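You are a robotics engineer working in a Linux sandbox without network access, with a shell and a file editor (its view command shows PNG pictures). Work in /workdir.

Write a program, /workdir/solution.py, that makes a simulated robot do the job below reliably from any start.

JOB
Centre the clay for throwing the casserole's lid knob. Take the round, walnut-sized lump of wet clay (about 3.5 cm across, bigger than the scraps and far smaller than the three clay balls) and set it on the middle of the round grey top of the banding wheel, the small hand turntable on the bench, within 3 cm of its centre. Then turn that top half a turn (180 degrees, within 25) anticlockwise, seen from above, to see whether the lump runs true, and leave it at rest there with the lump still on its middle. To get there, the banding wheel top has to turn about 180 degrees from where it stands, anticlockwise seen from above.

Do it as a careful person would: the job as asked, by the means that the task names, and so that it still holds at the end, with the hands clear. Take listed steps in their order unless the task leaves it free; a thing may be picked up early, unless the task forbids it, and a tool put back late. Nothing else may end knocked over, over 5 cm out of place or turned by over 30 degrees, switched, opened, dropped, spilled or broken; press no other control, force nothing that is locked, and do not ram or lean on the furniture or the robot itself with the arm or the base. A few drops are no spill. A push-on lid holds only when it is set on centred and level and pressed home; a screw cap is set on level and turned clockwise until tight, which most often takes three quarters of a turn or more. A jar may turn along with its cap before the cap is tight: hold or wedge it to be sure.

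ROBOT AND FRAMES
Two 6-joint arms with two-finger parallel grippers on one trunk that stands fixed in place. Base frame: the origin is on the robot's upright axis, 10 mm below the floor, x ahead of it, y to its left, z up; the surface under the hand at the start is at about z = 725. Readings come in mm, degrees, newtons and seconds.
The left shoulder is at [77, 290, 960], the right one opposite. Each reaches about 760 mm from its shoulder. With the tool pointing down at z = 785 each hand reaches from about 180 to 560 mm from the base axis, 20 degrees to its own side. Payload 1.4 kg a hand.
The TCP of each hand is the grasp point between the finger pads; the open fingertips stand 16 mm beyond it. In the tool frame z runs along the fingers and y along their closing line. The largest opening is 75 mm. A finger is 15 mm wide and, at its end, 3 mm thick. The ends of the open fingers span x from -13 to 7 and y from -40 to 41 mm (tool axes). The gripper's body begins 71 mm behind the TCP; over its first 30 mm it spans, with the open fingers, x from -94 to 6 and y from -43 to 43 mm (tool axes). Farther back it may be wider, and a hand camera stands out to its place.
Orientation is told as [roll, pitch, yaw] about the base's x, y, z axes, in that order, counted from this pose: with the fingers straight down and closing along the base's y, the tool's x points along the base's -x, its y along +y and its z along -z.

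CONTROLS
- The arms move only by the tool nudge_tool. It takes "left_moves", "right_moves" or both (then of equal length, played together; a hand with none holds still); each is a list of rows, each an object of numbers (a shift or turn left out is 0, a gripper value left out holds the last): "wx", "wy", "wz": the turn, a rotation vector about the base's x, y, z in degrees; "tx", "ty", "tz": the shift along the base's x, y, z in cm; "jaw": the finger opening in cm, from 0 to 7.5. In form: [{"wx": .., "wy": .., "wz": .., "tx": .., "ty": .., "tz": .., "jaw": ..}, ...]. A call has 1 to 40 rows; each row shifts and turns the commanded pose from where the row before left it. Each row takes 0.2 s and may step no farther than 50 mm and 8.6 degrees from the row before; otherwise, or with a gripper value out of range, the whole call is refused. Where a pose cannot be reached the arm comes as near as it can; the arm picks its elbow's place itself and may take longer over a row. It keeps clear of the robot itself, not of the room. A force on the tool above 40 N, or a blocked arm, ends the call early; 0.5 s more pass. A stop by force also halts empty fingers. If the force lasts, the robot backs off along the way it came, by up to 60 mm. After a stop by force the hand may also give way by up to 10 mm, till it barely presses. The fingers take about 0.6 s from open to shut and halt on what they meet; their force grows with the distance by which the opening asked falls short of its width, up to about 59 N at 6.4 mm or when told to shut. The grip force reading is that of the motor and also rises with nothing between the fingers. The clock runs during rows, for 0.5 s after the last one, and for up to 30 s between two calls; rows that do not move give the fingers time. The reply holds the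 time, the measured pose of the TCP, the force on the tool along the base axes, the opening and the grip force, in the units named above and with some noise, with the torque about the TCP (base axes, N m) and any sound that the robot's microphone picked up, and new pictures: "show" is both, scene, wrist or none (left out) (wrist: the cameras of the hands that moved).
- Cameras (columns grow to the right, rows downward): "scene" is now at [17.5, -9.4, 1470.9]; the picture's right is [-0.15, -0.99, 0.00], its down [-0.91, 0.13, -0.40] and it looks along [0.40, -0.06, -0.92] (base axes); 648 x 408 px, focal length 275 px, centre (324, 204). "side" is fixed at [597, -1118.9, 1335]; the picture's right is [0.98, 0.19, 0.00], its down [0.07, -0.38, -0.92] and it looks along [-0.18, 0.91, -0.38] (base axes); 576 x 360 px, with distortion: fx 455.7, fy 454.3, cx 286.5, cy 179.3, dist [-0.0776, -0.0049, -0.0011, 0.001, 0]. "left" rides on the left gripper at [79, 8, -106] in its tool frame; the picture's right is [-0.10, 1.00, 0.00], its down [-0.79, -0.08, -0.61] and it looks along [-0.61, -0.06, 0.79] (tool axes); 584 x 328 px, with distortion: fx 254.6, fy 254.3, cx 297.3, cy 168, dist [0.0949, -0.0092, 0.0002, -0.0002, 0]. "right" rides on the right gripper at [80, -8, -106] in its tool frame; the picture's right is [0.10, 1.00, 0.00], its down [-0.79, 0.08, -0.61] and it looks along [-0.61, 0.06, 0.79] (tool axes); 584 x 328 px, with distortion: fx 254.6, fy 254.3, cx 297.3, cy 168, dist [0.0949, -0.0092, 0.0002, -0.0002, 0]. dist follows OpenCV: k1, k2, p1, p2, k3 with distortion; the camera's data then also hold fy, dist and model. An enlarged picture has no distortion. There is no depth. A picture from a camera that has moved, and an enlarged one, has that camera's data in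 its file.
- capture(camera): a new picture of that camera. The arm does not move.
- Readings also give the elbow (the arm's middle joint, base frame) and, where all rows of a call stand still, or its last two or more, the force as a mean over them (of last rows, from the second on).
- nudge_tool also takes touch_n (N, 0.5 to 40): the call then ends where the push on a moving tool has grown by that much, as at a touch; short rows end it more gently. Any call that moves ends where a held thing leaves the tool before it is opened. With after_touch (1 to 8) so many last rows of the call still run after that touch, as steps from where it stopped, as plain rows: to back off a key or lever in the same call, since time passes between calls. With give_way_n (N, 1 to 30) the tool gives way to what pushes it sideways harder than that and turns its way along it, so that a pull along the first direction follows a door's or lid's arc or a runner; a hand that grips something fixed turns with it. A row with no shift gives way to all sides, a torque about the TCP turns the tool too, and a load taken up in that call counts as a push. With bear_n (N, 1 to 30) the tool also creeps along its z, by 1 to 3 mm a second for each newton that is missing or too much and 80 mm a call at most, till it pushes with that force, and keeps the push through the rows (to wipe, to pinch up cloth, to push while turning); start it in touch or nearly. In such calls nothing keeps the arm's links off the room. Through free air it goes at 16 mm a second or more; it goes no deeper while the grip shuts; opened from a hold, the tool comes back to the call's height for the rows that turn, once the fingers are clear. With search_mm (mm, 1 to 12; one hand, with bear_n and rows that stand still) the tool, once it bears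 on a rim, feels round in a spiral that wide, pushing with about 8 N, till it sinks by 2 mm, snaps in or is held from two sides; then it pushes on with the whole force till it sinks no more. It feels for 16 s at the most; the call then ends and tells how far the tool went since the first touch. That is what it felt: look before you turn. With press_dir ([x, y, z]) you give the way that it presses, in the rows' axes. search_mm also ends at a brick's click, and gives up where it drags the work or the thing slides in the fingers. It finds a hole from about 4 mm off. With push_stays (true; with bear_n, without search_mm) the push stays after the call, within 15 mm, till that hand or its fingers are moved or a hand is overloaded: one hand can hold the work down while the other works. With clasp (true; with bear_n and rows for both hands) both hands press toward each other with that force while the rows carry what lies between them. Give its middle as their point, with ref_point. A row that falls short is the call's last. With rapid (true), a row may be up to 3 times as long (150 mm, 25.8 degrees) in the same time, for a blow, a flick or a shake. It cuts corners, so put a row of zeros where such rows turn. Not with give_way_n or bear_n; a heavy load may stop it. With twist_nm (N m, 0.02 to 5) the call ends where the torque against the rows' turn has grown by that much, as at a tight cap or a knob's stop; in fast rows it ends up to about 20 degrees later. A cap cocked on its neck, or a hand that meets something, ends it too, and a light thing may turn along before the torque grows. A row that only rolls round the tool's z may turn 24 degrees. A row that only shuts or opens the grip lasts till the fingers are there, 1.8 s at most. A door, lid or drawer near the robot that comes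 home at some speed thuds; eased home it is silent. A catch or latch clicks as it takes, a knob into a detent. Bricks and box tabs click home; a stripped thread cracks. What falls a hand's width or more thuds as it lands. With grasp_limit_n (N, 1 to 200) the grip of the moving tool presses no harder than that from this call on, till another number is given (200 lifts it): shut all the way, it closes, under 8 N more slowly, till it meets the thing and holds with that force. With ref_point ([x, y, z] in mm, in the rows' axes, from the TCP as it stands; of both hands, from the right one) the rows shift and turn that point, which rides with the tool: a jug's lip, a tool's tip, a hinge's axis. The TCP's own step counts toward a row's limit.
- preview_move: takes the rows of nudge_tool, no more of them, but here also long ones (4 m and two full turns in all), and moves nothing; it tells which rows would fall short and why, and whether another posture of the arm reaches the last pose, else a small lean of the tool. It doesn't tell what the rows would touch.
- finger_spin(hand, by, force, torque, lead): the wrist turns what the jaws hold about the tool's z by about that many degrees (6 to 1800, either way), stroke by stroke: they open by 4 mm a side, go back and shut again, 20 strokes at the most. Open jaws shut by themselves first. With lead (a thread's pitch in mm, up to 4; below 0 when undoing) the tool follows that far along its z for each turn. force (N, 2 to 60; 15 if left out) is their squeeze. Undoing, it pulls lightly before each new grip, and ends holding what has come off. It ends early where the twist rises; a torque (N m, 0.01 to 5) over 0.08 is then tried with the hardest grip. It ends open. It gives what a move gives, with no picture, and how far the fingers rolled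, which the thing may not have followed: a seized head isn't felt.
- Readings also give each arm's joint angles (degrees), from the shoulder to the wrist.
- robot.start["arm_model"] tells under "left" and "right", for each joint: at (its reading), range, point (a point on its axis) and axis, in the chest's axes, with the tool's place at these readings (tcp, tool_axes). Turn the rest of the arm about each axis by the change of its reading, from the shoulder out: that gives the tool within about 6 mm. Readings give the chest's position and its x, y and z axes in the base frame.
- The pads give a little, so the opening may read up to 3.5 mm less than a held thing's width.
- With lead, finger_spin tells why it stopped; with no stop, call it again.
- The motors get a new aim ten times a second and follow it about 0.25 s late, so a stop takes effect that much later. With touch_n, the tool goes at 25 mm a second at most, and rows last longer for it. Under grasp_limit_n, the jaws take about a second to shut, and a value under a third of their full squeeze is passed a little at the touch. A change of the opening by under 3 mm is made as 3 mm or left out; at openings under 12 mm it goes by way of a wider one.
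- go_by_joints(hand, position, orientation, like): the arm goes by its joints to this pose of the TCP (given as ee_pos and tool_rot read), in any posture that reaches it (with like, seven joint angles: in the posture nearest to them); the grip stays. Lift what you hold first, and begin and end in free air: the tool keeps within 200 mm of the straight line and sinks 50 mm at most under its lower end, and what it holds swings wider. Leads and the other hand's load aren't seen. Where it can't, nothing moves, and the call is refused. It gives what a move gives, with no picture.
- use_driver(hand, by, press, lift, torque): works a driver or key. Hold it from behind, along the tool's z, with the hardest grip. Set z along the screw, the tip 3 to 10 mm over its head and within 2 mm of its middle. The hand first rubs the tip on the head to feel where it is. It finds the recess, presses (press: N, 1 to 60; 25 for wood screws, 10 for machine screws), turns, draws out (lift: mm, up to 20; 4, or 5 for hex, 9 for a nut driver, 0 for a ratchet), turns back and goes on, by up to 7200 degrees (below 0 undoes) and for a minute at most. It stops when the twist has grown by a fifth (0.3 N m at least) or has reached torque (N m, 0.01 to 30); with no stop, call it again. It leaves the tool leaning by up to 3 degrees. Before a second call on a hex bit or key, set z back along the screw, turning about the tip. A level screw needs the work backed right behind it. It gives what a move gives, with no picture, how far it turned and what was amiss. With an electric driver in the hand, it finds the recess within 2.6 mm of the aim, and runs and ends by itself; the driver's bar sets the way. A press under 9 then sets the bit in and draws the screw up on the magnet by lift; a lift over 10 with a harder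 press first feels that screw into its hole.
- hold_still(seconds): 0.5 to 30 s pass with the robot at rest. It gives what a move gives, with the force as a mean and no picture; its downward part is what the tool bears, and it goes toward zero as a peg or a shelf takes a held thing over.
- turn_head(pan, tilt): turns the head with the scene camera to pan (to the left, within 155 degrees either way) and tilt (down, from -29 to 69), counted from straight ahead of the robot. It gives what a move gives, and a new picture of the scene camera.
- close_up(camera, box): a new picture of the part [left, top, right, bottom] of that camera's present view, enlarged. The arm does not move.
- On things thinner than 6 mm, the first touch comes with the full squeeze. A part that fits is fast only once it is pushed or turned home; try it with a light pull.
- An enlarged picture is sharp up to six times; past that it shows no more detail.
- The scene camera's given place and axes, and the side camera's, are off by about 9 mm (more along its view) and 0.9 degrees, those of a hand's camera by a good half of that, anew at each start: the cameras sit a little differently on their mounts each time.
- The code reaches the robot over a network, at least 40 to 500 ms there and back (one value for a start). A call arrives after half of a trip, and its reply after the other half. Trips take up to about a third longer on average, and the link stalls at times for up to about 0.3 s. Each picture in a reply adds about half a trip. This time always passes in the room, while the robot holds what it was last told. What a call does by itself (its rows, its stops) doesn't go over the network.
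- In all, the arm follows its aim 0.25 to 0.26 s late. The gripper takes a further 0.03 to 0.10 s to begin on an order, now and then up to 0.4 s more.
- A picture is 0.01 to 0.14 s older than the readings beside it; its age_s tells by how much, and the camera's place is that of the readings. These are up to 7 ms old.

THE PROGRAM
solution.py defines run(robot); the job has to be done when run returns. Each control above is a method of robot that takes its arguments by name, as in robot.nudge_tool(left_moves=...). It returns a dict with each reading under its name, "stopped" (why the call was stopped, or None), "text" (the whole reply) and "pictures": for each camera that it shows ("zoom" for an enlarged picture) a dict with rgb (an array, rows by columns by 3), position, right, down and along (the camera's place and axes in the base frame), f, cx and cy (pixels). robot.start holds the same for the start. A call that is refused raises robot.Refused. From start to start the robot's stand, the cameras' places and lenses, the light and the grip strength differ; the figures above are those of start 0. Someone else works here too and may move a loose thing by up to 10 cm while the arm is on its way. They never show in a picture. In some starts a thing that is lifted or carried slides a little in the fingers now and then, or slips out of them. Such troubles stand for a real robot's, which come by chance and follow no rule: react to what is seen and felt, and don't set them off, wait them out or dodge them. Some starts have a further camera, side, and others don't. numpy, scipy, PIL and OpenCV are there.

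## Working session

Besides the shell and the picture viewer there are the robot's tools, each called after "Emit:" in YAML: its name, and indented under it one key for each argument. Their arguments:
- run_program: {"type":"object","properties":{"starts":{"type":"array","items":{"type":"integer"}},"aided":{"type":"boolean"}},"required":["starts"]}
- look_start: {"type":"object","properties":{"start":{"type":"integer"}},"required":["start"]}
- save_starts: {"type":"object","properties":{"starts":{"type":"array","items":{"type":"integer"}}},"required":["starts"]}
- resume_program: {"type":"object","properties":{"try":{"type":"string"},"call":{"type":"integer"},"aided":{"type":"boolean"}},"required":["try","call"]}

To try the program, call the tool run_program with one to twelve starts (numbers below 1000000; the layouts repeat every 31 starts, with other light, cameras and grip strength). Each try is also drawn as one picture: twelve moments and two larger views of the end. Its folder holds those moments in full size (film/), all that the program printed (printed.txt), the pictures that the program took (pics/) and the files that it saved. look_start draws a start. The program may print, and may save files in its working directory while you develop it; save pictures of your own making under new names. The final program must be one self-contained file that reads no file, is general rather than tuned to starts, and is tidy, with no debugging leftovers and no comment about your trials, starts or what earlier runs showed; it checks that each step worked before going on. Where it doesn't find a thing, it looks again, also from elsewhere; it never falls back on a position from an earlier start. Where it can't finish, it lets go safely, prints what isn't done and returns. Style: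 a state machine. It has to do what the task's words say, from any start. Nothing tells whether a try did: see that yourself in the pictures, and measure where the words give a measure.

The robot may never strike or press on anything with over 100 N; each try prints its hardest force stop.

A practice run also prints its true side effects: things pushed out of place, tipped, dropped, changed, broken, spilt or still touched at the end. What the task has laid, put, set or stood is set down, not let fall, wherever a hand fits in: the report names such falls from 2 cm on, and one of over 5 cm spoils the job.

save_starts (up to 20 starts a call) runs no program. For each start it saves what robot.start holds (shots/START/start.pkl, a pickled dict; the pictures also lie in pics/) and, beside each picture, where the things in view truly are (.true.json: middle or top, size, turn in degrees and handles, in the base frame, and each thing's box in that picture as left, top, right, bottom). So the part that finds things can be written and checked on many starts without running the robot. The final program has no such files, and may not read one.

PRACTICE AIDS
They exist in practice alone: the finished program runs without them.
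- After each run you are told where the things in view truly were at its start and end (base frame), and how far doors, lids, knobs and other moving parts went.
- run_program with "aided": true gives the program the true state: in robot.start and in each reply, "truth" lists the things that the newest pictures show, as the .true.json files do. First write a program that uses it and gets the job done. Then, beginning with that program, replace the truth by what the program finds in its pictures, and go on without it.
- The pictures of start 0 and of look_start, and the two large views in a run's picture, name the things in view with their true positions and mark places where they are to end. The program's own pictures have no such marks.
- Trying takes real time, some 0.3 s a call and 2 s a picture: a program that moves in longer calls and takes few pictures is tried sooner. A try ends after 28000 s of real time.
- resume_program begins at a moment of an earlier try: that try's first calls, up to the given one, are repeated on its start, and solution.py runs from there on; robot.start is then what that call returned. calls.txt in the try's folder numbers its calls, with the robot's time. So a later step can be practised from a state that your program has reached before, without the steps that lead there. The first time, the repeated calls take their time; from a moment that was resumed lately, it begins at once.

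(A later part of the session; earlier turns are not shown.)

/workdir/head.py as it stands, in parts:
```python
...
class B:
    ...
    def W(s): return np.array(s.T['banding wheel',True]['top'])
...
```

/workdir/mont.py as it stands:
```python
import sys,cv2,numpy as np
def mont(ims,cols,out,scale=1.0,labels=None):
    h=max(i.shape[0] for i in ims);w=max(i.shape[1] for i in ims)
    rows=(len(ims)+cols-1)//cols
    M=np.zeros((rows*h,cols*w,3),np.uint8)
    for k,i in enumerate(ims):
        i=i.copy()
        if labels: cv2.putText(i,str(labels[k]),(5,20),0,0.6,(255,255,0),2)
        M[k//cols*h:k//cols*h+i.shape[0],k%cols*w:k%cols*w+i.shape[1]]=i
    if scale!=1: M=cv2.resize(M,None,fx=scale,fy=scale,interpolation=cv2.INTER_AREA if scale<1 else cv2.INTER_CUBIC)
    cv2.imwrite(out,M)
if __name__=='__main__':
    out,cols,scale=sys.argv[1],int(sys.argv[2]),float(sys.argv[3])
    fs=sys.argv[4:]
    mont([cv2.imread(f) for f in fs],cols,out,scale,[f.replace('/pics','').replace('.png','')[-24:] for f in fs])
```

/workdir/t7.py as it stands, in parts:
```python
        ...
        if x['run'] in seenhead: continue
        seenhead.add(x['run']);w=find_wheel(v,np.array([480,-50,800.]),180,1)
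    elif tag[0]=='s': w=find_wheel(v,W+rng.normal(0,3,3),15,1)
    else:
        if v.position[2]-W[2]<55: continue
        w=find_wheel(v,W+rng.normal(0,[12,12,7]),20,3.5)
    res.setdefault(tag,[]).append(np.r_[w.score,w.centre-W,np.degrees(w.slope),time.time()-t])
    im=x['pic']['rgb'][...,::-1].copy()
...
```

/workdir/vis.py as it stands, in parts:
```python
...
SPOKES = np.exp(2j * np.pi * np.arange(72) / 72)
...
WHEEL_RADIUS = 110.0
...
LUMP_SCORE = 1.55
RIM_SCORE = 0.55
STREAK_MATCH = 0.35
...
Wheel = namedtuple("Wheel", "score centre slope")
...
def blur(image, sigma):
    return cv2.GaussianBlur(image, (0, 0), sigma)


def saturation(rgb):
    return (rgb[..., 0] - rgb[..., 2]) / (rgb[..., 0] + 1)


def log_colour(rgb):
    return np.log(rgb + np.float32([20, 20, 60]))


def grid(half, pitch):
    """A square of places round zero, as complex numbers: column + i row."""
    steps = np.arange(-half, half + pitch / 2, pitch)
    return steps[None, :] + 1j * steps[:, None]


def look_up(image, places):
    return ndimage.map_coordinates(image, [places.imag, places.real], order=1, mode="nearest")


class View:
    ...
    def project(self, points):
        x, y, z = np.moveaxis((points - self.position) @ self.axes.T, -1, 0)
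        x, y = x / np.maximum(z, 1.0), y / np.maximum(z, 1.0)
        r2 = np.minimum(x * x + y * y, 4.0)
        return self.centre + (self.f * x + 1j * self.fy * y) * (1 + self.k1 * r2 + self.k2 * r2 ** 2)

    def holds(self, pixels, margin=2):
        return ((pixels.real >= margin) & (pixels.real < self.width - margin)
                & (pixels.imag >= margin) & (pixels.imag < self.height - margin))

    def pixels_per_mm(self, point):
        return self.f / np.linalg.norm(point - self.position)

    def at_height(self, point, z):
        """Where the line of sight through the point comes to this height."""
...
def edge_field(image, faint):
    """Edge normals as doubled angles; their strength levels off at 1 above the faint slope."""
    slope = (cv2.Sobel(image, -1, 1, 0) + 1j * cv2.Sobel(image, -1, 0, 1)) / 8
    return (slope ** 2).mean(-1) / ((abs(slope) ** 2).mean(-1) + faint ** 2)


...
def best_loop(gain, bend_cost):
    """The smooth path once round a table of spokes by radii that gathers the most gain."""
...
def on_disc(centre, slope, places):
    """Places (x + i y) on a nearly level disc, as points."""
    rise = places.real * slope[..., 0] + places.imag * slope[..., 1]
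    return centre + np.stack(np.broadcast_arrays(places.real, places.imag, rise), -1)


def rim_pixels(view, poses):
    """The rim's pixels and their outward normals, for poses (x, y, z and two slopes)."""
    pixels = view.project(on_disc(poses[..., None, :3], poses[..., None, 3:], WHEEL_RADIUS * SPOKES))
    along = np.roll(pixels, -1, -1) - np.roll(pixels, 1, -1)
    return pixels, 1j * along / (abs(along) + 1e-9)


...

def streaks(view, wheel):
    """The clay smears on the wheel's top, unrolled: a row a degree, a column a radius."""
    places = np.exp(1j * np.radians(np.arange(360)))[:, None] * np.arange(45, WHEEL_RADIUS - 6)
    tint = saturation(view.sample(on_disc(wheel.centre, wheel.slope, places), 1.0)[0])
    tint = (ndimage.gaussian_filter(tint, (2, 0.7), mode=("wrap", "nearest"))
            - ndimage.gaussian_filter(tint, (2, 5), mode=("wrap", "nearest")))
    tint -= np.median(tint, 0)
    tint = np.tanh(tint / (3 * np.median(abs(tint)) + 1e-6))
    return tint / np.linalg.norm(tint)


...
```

View /workdir/v/a.png

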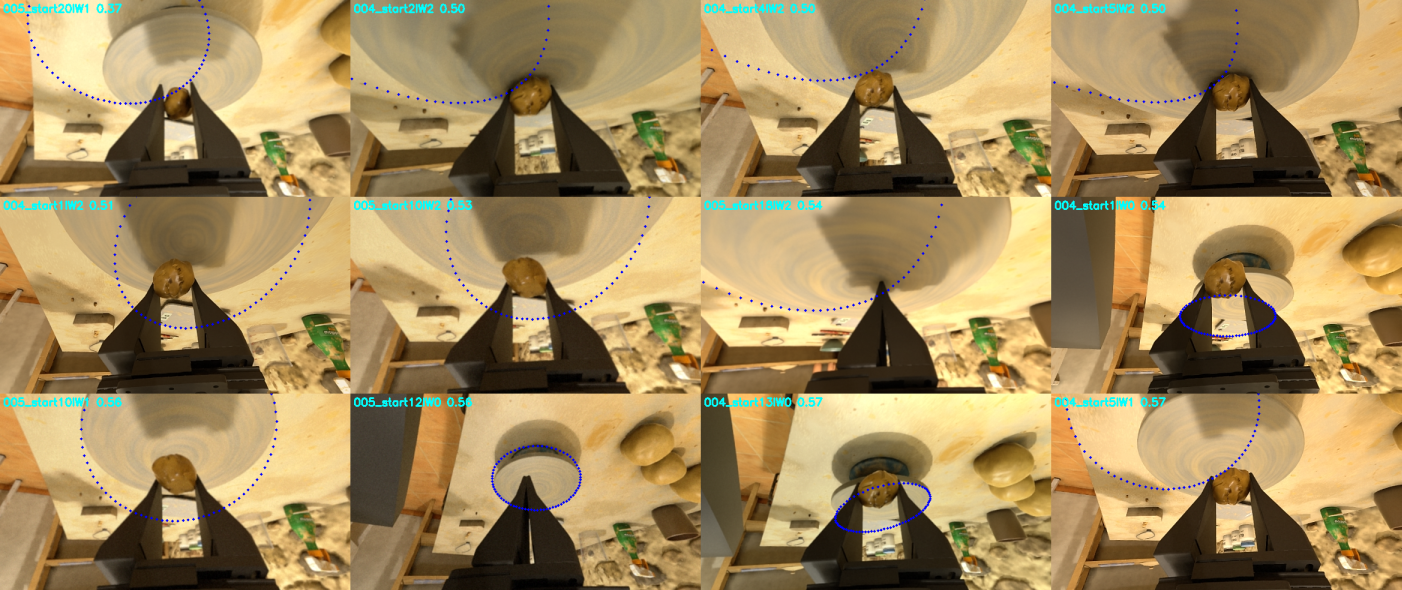

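```bash
cd /workdir && python3 - <<'E'
s=open('vis.py').read()
a=s.index('def rim_pixels');b=s.index('def streaks')
s=s[:a]+'''def circle_pixels(view, poses, radius=WHEEL_RADIUS):
    """A circle's pixels and their outward normals, for disc poses (x, y, z and two slopes)."""
    pixels = view.project(on_disc(poses[..., None, :3], poses[..., None, 3:], radius * SPOKES))
    along = np.roll(pixels, -1, -1) - np.roll(pixels, 1, -1)
    return pixels, 1j * along / (abs(along) + 1e-9)


def mean_seen(values, seen):
    """The mean over what is in view, marked down where that is under half."""
    return (values * seen).sum(-1) / np.maximum(seen.sum(-1), seen.shape[-1] / 2)


def rim_contrast(view, poses, gap):
    """How much of each disc's rim is greyer just inside than just outside."""
    tint = blur(saturation(view.rgb), gap / 2.5)
    pixels, normals = circle_pixels(view, poses)
    step = look_up(tint, pixels + gap * normals) - look_up(tint, pixels - gap * normals)
    return mean_seen(np.tanh(step / 0.05), view.shows(pixels))


def ring_pattern(view, poses):
    """How well the smears on each disc run round its centre."""
    smears = edge_field(blur(saturation(view.rgb), 1.2), 0.002)
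    scores = []
    for radius in (25, 40, 55, 70, 85):
        pixels, normals = circle_pixels(view, poses, radius)
        scores.append(mean_seen((look_up(smears, pixels) * normals.conj() ** 2).real, view.shows(pixels)))
    return np.mean(scores, 0)


def grey_discs(view, centres, count):
    """Those of the centres that look most like the middle of a grey disc, well apart."""
    scores = rim_contrast(view, np.pad(centres, ((0, 0), (0, 2))), 3.0)
    for _ in range(count):
        best = centres[scores.argmax()]
        scores[np.linalg.norm(centres - best, axis=1) < WHEEL_RADIUS] = -1
        yield best


def search_wheel(view, guess, spread):
    """Narrow a cloud of poses round the guess down to the one that fits the picture best."""
    random = np.random.default_rng(0)
    poses = guess + spread * random.normal(size=(4000, 5))
    gap, scatter = 0.1 * WHEEL_RADIUS * view.pixels_per_mm(guess[:3]), 0.4 * spread
    for _ in range(6):
        scores = (rim_contrast(view, poses, gap) + 2 * ring_pattern(view, poses)
                  - 0.005 * (((poses - guess) / spread) ** 2).sum(1))
        best = poses[np.argsort(-scores)[:30]]
        poses = np.vstack([best, np.repeat(best, 30, 0) + scatter * random.normal(size=(900, 5))])
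        gap, scatter = max(0.7 * gap, 2.5), 0.65 * scatter
    return best[0]


def find_wheel(view, near, tilt):
    """The wheel's top near a point, or None. The camera's level may be off by about tilt."""
    guess, spread = np.r_[near, 0, 0], np.r_[20, 20, 14, np.radians([tilt, tilt])]
    pose = search_wheel(view, guess, spread)
    edges = edge_field(blur(log_colour(view.rgb), 0.8), 0.02)
    for band in (9, 4, 2):
        pixels, normals = circle_pixels(view, pose)
        seen = view.shows(pixels)
        web = pixels[:, None] + normals[:, None] * np.arange(-band, band + 0.1, 0.5)
        gain = (look_up(edges, web) * normals[:, None].conj() ** 2).real * seen[:, None]
        loop = np.arange(len(SPOKES)), best_loop(gain, 0.05)
        found = gain[loop] > 0.05

        def gaps(trial):
            return ((circle_pixels(view, trial)[0] - web[loop]) * normals.conj()).real

        pose = least_squares(lambda trial: np.r_[gaps(trial)[found], (trial - guess) / spread],
                             pose, x_scale=spread, loss="soft_l1").x
    score = mean_seen(found & (abs(gaps(pose)) < 1.5), seen) * ring_pattern(view, pose)
    return Wheel(score, pose[:3], pose[3:]) if score > WHEEL_SCORE else None


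'''+s[b:]
s=s.replace('RIM_SCORE = 0.55','WHEEL_SCORE = 0.2')
s=s.replace('''    def holds(self, pixels, margin=2):
        return ((pixels.real >= margin) & (pixels.real < self.width - margin)
                & (pixels.imag >= margin) & (pixels.imag < self.height - margin))
''','''    def holds(self, pixels, margin=2):
        return ((pixels.real >= margin) & (pixels.real < self.width - margin)
                & (pixels.imag >= margin) & (pixels.imag < self.height - margin))

    def shows(self, pixels):
        """Which pixels are in the picture and not on the robot's black hands."""
        return self.holds(pixels) & (look_up(self.rgb[..., 0], pixels) > 75)
''')
s=s.replace("    slope = (cv2.Sobel(image, -1, 1, 0) + 1j * cv2.Sobel(image, -1, 0, 1)) / 8\n","    slope = np.atleast_3d(cv2.Sobel(image, -1, 1, 0) + 1j * cv2.Sobel(image, -1, 0, 1)) / 8\n")
open('vis.py','w').write(s)
t=open('t7.py').read()
t=t.replace('RIM_SCORE','WHEEL_SCORE').replace('rim_pixels','circle_pixels').replace("w=find_wheel(v,np.array([480,-50,800.]),180,1)","g=(grid(480,8)+500-100j).ravel();c=list(grey_discs(v,np.c_[g.real,g.imag,g.real*0+800],3));w=Wheel(-np.argmin([np.linalg.norm(k-W) for k in c]),c[0],np.zeros(2))").replace(',15,1)',',1)').replace(',20,3.5)',',3.5)').replace("res.setdefault(tag,","res.setdefault(tag+x['run'][2],")
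t=t.replace("if v.position[2]-W[2]<55","if v.position[2]-W[2]<55 or tag+x['run'][2]=='lW04'")
open('t7.py','w').write(t)
E
python3 t7.py head,sW0,lW0,lW1,lW2,rW0,sWh
```

```text
-1.0/0.36/0.05 1.0/0.47/0.05 0.0/0.34/0.03 1.0/0.47/0.05 1.0/0.42/0.05 -1.8/0.40/0.04 -2.0/0.50/0.07 -1.0/0.42/0.02 -1.0/0.53/0.08 -1.0/0.39/0.10 0.2/0.54/0.04 0.0/0.46/0.06 
head4 12 mean [  0.    12.92 -10.67   2.42   0.     0.     0.18] sd [ 0.   53.07 58.98  5.19  0.    0.    0.01] 
    min [   0.    -19.   -204.     -5.      0.      0.      0.15] max [  0.   184.    23.    11.     0.     0.     0.21]
sW04 12 mean [ 0.61  0.55  2.29 -0.34 -0.01  0.33  0.53] sd [ 0.03 11.46  8.93  9.03  0.44  0.42  0.02] 
    min [  0.55 -14.18 -14.76 -13.3   -0.56  -0.44   0.5 ] max [ 0.65 16.91 20.41 17.37  0.82  1.11  0.55]
lW14 12 mean [ 0.43  0.51 -3.83  1.59  0.12  0.24  0.51] sd [ 0.12  4.46 12.37 10.42  2.25  3.24  0.02] 
    min [  0.23 -10.95 -20.68 -20.58  -2.99  -3.37   0.47] max [ 0.61  7.16 20.57 15.88  5.02  8.36  0.54]
lW24 12 mean [ 0.34 -0.99 -3.3   4.76  0.36 -0.44  0.55] sd [0.11 7.6  9.19 7.17 2.99 4.8  0.03] 
    min [  0.14 -19.09 -19.16 -10.64  -3.82  -8.45   0.51] max [ 0.52 11.2   7.53 15.05  7.67 12.64  0.59]
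sWh4 12 mean [ 0.34 -0.25  2.75  0.61 -0.22  0.17  0.53] sd [ 0.08 11.4   9.83  9.26  1.23  1.53  0.02] 
    min [  0.22 -13.89 -14.39 -13.84  -2.69  -2.08   0.5 ] max [ 0.5  17.13 20.32 16.41  2.6   3.94  0.56]
rW04 12 mean [ 0.46  0.81  4.67 -2.22 -1.08  0.24  0.51] sd [0.05 5.25 5.65 4.22 1.74 1.67 0.01] 
    min [ 0.35 -7.62 -8.55 -9.65 -3.07 -2.56  0.49] max [ 0.51 10.11 14.98  4.09  3.03  3.64  0.54]
head5 12 mean [0.   0.5  6.42 2.25 0.   0.   0.15] sd [0.   7.63 6.61 6.76 0.   0.   0.02] 
    min [  0.   -16.    -2.    -5.     0.     0.     0.13] max [ 0.   16.   17.   13.    0.    0.    0.19]
sW05 12 mean [ 0.6   1.29  2.2  -0.93 -0.33  0.35  0.49] sd [ 0.04  7.1   7.15 11.68  0.43  0.47  0.04] 
    min [  0.49  -8.4   -8.39 -24.08  -1.13  -0.4    0.41] max [ 0.65 14.22 16.43 17.78  0.18  1.2   0.57]
lW05 12 mean [ 0.37 -3.12 -5.64  5.27 -0.2  -0.67  0.44] sd [ 0.11  3.18 12.48 10.26  1.8   2.44  0.04] 
    min [  0.17  -9.84 -17.66 -14.73  -3.39  -4.19   0.39] max [ 0.57  2.15 23.43 19.41  2.75  3.89  0.52]
lW15 12 mean [ 0.4  -3.3  -3.65  7.04  0.83 -0.49  0.46] sd [ 0.13  7.56 14.36  9.01  2.14  3.72  0.05] 
    min [  0.14 -25.92 -17.6   -8.39  -2.87  -5.12   0.4 ] max [ 0.56  6.23 29.17 21.31  5.66  9.78  0.56]
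lW25 12 mean [ 0.37  1.48 -4.11 11.12 -0.36 -0.16  0.49] sd [ 0.12 12.5  11.8  12.05  2.71  3.47  0.05] 
    min [  0.11 -21.43 -18.5   -6.96  -7.28  -6.58   0.4 ] max [ 0.54 36.27 21.5  32.12  2.95  6.65  0.58]
```

View /workdir/v/a.png

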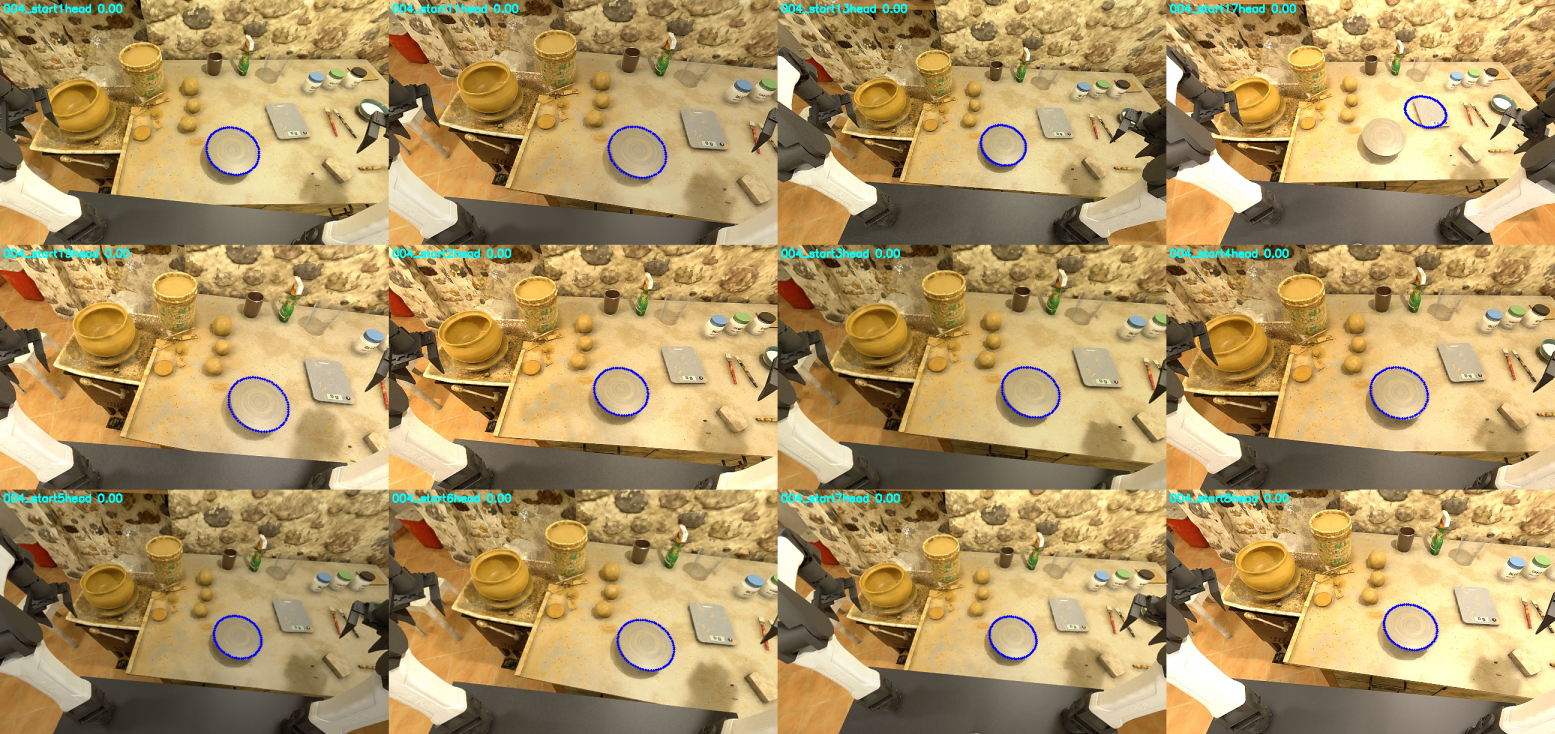

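```bash
cd /workdir && ls && cat vis.py
```

```text
collect.py
collect2.py
ev.py
head.py
kin.py
mk.py
mont.py
pics
runs
shots
show.py
solution.py
start0
summ.py
t1.py
t2.py
t3.py
t4.py
t5.py
t6.py
t7.py
v
vis.py
vis_old.py
"""Set the small clay lump on the middle of the banding wheel, then turn the wheel half a turn.

The head camera finds the things and checks the results, the hand cameras guide the last
centimetres, and heights are felt. Lengths are in mm and angles in degrees, in the base frame.
"""
from collections import Counter, namedtuple

import cv2
import numpy as np
from scipy import ndimage, signal
from scipy.optimize import least_squares
from scipy.spatial.transform import Rotation

UP = np.array([0.0, 0.0, 1.0])
SPOKES = np.exp(2j * np.pi * np.arange(72) / 72)

# The things.
BENCH_ABOUT = 725.0         # only where the search for the wheel begins
WHEEL_RADIUS = 110.0
WHEEL_HEIGHT = 81.0
LUMP_RADIUS = 17.0
LUMP_MIDDLE = 14.0          # height of its middle over what it lies on

# What counts as seen.
LUMP_SCORE = 1.55
WHEEL_SCORE = 0.2
STREAK_MATCH = 0.35

Lump = namedtuple("Lump", "score centre radius")
Wheel = namedtuple("Wheel", "score centre slope")


# ---------------------------------------------------------------------------- pictures

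def unit(vector):
    return vector / np.linalg.norm(vector)


def blur(image, sigma):
    return cv2.GaussianBlur(image, (0, 0), sigma)


def saturation(rgb):
    return (rgb[..., 0] - rgb[..., 2]) / (rgb[..., 0] + 1)


def log_colour(rgb):
    return np.log(rgb + np.float32([20, 20, 60]))


def grid(half, pitch):
    """A square of places round zero, as complex numbers: column + i row."""
    steps = np.arange(-half, half + pitch / 2, pitch)
    return steps[None, :] + 1j * steps[:, None]


def look_up(image, places):
    return ndimage.map_coordinates(image, [places.imag, places.real], order=1, mode="nearest")


class View:
    """A picture with the geometry of its camera. Pixels are complex: column + i row."""

    def __init__(self, picture):
        self.rgb = np.asarray(picture["rgb"], np.float32)
        self.height, self.width = self.rgb.shape[:2]
        self.position = np.asarray(picture["position"], float)
        self.axes = np.array([picture["right"], picture["down"], picture["along"]], float)
        self.f, self.fy = picture["f"], picture.get("fy", picture["f"])
        self.centre = complex(picture["cx"], picture["cy"])
        self.k1, self.k2 = picture.get("dist", (0.0, 0.0))[:2]

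    def project(self, points):
        x, y, z = np.moveaxis((points - self.position) @ self.axes.T, -1, 0)
        x, y = x / np.maximum(z, 1.0), y / np.maximum(z, 1.0)
        r2 = np.minimum(x * x + y * y, 4.0)
        return self.centre + (self.f * x + 1j * self.fy * y) * (1 + self.k1 * r2 + self.k2 * r2 ** 2)

    def holds(self, pixels, margin=2):
        return ((pixels.real >= margin) & (pixels.real < self.width - margin)
                & (pixels.imag >= margin) & (pixels.imag < self.height - margin))

    def shows(self, pixels):
        """Which pixels are in the picture and not on the robot's black hands."""
        return self.holds(pixels) & (look_up(self.rgb[..., 0], pixels) > 75)

    def pixels_per_mm(self, point):
        return self.f / np.linalg.norm(point - self.position)

    def at_height(self, point, z):
        """Where the line of sight through the point comes to this height."""
        ray = point - self.position
        return self.position + ray * (z - self.position[2]) / ray[2]

    def sample(self, points, pitch):
        """The colours at an array of points that lie pitch apart, and which are in view."""
        pixels = self.project(points)
        sigma = max(0.3, 0.4 * pitch * self.pixels_per_mm(points.mean((0, 1))))
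        rgb = cv2.remap(blur(self.rgb, sigma), np.float32(pixels.real), np.float32(pixels.imag),
                        cv2.INTER_LINEAR, borderMode=cv2.BORDER_REPLICATE)
        return rgb, self.holds(pixels)

    def facing(self, point, places):
        """Places round a point, laid out in the plane that faces the camera."""
        ray = point - self.position
        across = unit(np.cross(ray, UP))
        places = np.asarray(places)[..., None]
        return point + places.real * across + places.imag * unit(np.cross(ray, across))


def edge_field(image, faint):
    """Edge normals as doubled angles; their strength levels off at 1 above the faint slope."""
    slope = np.atleast_3d(cv2.Sobel(image, -1, 1, 0) + 1j * cv2.Sobel(image, -1, 0, 1)) / 8
    return (slope ** 2).mean(-1) / ((abs(slope) ** 2).mean(-1) + faint ** 2)


def ring_votes(edges, places, radius, width, mode):
    """For each place, how well the edges round it follow a circle of this radius."""
    ring = np.exp(-0.5 * ((abs(places) - radius) / width) ** 2)
    return signal.fftconvolve(edges, ring * np.exp(-2j * np.angle(places)) / ring.sum(), mode).real


def best_loop(gain, bend_cost):
    """The smooth path once round a table of spokes by radii that gathers the most gain."""
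    count = len(gain)
    total, steps = np.zeros(gain.shape[1]), []
    for row in np.vstack([gain, gain]):
        padded = np.pad(total, 1, constant_values=-np.inf)
        options = np.stack([padded[:-2] - bend_cost, total, padded[2:] - bend_cost])
        steps.append(options.argmax(0) - 1)
        total = options.max(0) + row
    path = [total.argmax()]
    for step in steps[:0:-1]:
        path.append(path[-1] + step[path[-1]])
    return np.roll(path[::-1][count // 2:count // 2 + count], count // 2)


# ---------------------------------------------------------------------------- seeing the lump

def weakest_third(values, sectors):
    return np.sort(values.reshape(sectors, -1).mean(1))[:sectors // 3].mean()


def rate_lump(view, spot):
    """Trace a walnut-sized outline near the spot and rate it as a round lump of wet clay."""
    pitch, half = 0.5, 36
    places = grid(half, pitch)
    rgb, seen = view.sample(view.facing(spot, places), pitch)
    smooth = blur(log_colour(rgb), 0.8)
    shading = edge_field(smooth, 0.006) * seen
    edges = edge_field(smooth - blur(smooth, 3), 0.006) * seen

    kernel = grid(24, pitch)
    disc, around = abs(kernel) < 17, (abs(kernel) > 20) & (abs(kernel) < 24)
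    votes = np.max([ring_votes(edges, kernel, r, 1.2, "valid") for r in (15.5, 17, 18.5, 20)], 0)
    votes += 0.5 * signal.fftconvolve(abs(edges), disc / disc.sum() - around / around.sum(), "valid")
    centre = grid(half - 24, pitch).flat[votes.argmax()]

    radii = np.arange(14, 23, 0.4)
    for _ in range(2):
        web = (centre + SPOKES[:, None] * radii + half * (1 + 1j)) / pitch
        gain = (look_up(edges, web) * SPOKES[:, None] ** -2).real
        loop = best_loop(gain, 0.3)
        centre += 2 * (radii[loop] * SPOKES).mean()
    radius = radii[loop].mean()
    outline = gain[np.arange(len(SPOKES)), loop]
    halo = (look_up(shading, web) * SPOKES[:, None] ** -2).real
    roundness = (votes.max() + outline.mean()
                 + 0.7 * (weakest_third(outline, 18) + weakest_third(halo, 12)))

    inside = abs(places - centre) < 0.8 * radius
    colour = saturation(blur(rgb, 0.8))[inside]
    glint = min(np.median(colour) - np.percentile(colour, 0.5), 0.2)
    paleness = max(0.73 - np.median(colour), 0)
    jumble = max(np.ptp(np.percentile(smooth[inside, 0], [15, 85])) - 0.5, 0)
    score = (roundness + glint - 3 * paleness - jumble) * seen[inside].mean()
    return Lump(score, view.facing(spot, centre), radius)


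def find_lump(view, near, reach, height=None):
    """The best lump within reach of a point, or None. Its range is that of the point,
    or, where a height is given, that at which the line of sight comes to this height."""
    points = view.facing(near, grid(reach + 25, 1.0))
    rgb, seen = view.sample(points, 1.0)
    edges = edge_field(blur(log_colour(rgb), 0.7), 0.008) * seen
    votes = ring_votes(edges, grid(30, 1.0), LUMP_RADIUS + 1, 2.5, "same")
    votes *= blur(saturation(rgb), 6) > 0.55
    peaks = (votes == ndimage.maximum_filter(votes, 13)) & (votes > 0.05)
    spots = points[peaks][np.argsort(-votes[peaks])][:int(6 + reach / 20)]
    if height is not None:
        spots = [view.at_height(spot, height) for spot in spots]
    best = max((rate_lump(view, spot) for spot in spots), key=lambda lump: lump.score, default=None)
    return best if best and best.score > LUMP_SCORE else None


# ---------------------------------------------------------------------------- seeing the wheel

def on_disc(centre, slope, places):
    """Places (x + i y) on a nearly level disc, as points."""
    rise = places.real * slope[..., 0] + places.imag * slope[..., 1]
    return centre + np.stack(np.broadcast_arrays(places.real, places.imag, rise), -1)


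def circle_pixels(view, poses, radius=WHEEL_RADIUS):
    """A circle's pixels and their outward normals, for disc poses (x, y, z and two slopes)."""
    pixels = view.project(on_disc(poses[..., None, :3], poses[..., None, 3:], radius * SPOKES))
    along = np.roll(pixels, -1, -1) - np.roll(pixels, 1, -1)
    return pixels, 1j * along / (abs(along) + 1e-9)


def mean_seen(values, seen):
    """The mean over what is in view, marked down where that is under half."""
    return (values * seen).sum(-1) / np.maximum(seen.sum(-1), seen.shape[-1] / 2)


def rim_contrast(view, poses, gap):
    """How much of each disc's rim is greyer just inside than just outside."""
    tint = blur(saturation(view.rgb), gap / 2.5)
    pixels, normals = circle_pixels(view, poses)
    step = look_up(tint, pixels + gap * normals) - look_up(tint, pixels - gap * normals)
    return mean_seen(np.tanh(step / 0.05), view.shows(pixels))


def ring_pattern(view, poses):
    """How well the smears on each disc run round its centre."""
    smears = edge_field(blur(saturation(view.rgb), 1.2), 0.002)
    scores = []
    for radius in (25, 40, 55, 70, 85):
        pixels, normals = circle_pixels(view, poses, radius)
        scores.append(mean_seen((look_up(smears, pixels) * normals.conj() ** 2).real, view.shows(pixels)))
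    return np.mean(scores, 0)


def grey_discs(view, centres, count):
    """Those of the centres that look most like the middle of a grey disc, well apart."""
    scores = rim_contrast(view, np.pad(centres, ((0, 0), (0, 2))), 3.0)
    for _ in range(count):
        best = centres[scores.argmax()]
        scores[np.linalg.norm(centres - best, axis=1) < WHEEL_RADIUS] = -1
        yield best


def search_wheel(view, guess, spread):
    """Narrow a cloud of poses round the guess down to the one that fits the picture best."""
    random = np.random.default_rng(0)
    poses = guess + spread * random.normal(size=(4000, 5))
    gap, scatter = 0.1 * WHEEL_RADIUS * view.pixels_per_mm(guess[:3]), 0.4 * spread
    for _ in range(6):
        scores = (rim_contrast(view, poses, gap) + 2 * ring_pattern(view, poses)
                  - 0.005 * (((poses - guess) / spread) ** 2).sum(1))
        best = poses[np.argsort(-scores)[:30]]
        poses = np.vstack([best, np.repeat(best, 30, 0) + scatter * random.normal(size=(900, 5))])
        gap, scatter = max(0.7 * gap, 2.5), 0.65 * scatter
    return best[0]


def find_wheel(view, near, tilt):
    """The wheel's top near a point, or None. The camera's level may be off by about tilt."""
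    guess, spread = np.r_[near, 0, 0], np.r_[20, 20, 14, np.radians([tilt, tilt])]
    pose = search_wheel(view, guess, spread)
    edges = edge_field(blur(log_colour(view.rgb), 0.8), 0.02)
    for band in (9, 4, 2):
        pixels, normals = circle_pixels(view, pose)
        seen = view.shows(pixels)
        web = pixels[:, None] + normals[:, None] * np.arange(-band, band + 0.1, 0.5)
        gain = (look_up(edges, web) * normals[:, None].conj() ** 2).real * seen[:, None]
        loop = np.arange(len(SPOKES)), best_loop(gain, 0.05)
        found = gain[loop] > 0.05

        def gaps(trial):
            return ((circle_pixels(view, trial)[0] - web[loop]) * normals.conj()).real

        pose = least_squares(lambda trial: np.r_[gaps(trial)[found], (trial - guess) / spread],
                             pose, x_scale=spread, loss="soft_l1").x
    score = mean_seen(found & (abs(gaps(pose)) < 1.5), seen) * ring_pattern(view, pose)
    return Wheel(score, pose[:3], pose[3:]) if score > WHEEL_SCORE else None


def streaks(view, wheel):
    """The clay smears on the wheel's top, unrolled: a row a degree, a column a radius."""
    places = np.exp(1j * np.radians(np.arange(360)))[:, None] * np.arange(45, WHEEL_RADIUS - 6)
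    tint = saturation(view.sample(on_disc(wheel.centre, wheel.slope, places), 1.0)[0])
    tint = (ndimage.gaussian_filter(tint, (2, 0.7), mode=("wrap", "nearest"))
            - ndimage.gaussian_filter(tint, (2, 5), mode=("wrap", "nearest")))
    tint -= np.median(tint, 0)
    tint = np.tanh(tint / (3 * np.median(abs(tint)) + 1e-6))
    return tint / np.linalg.norm(tint)


def turn_between(before, after):
    """How far the smears have gone anticlockwise (0 to 359), and how well they match there."""
    spectrum = np.fft.rfft(after, axis=0) * np.fft.rfft(before, axis=0).conj()
    match = np.fft.irfft(spectrum.sum(1))
    return float(match.argmax()), match.max()
```

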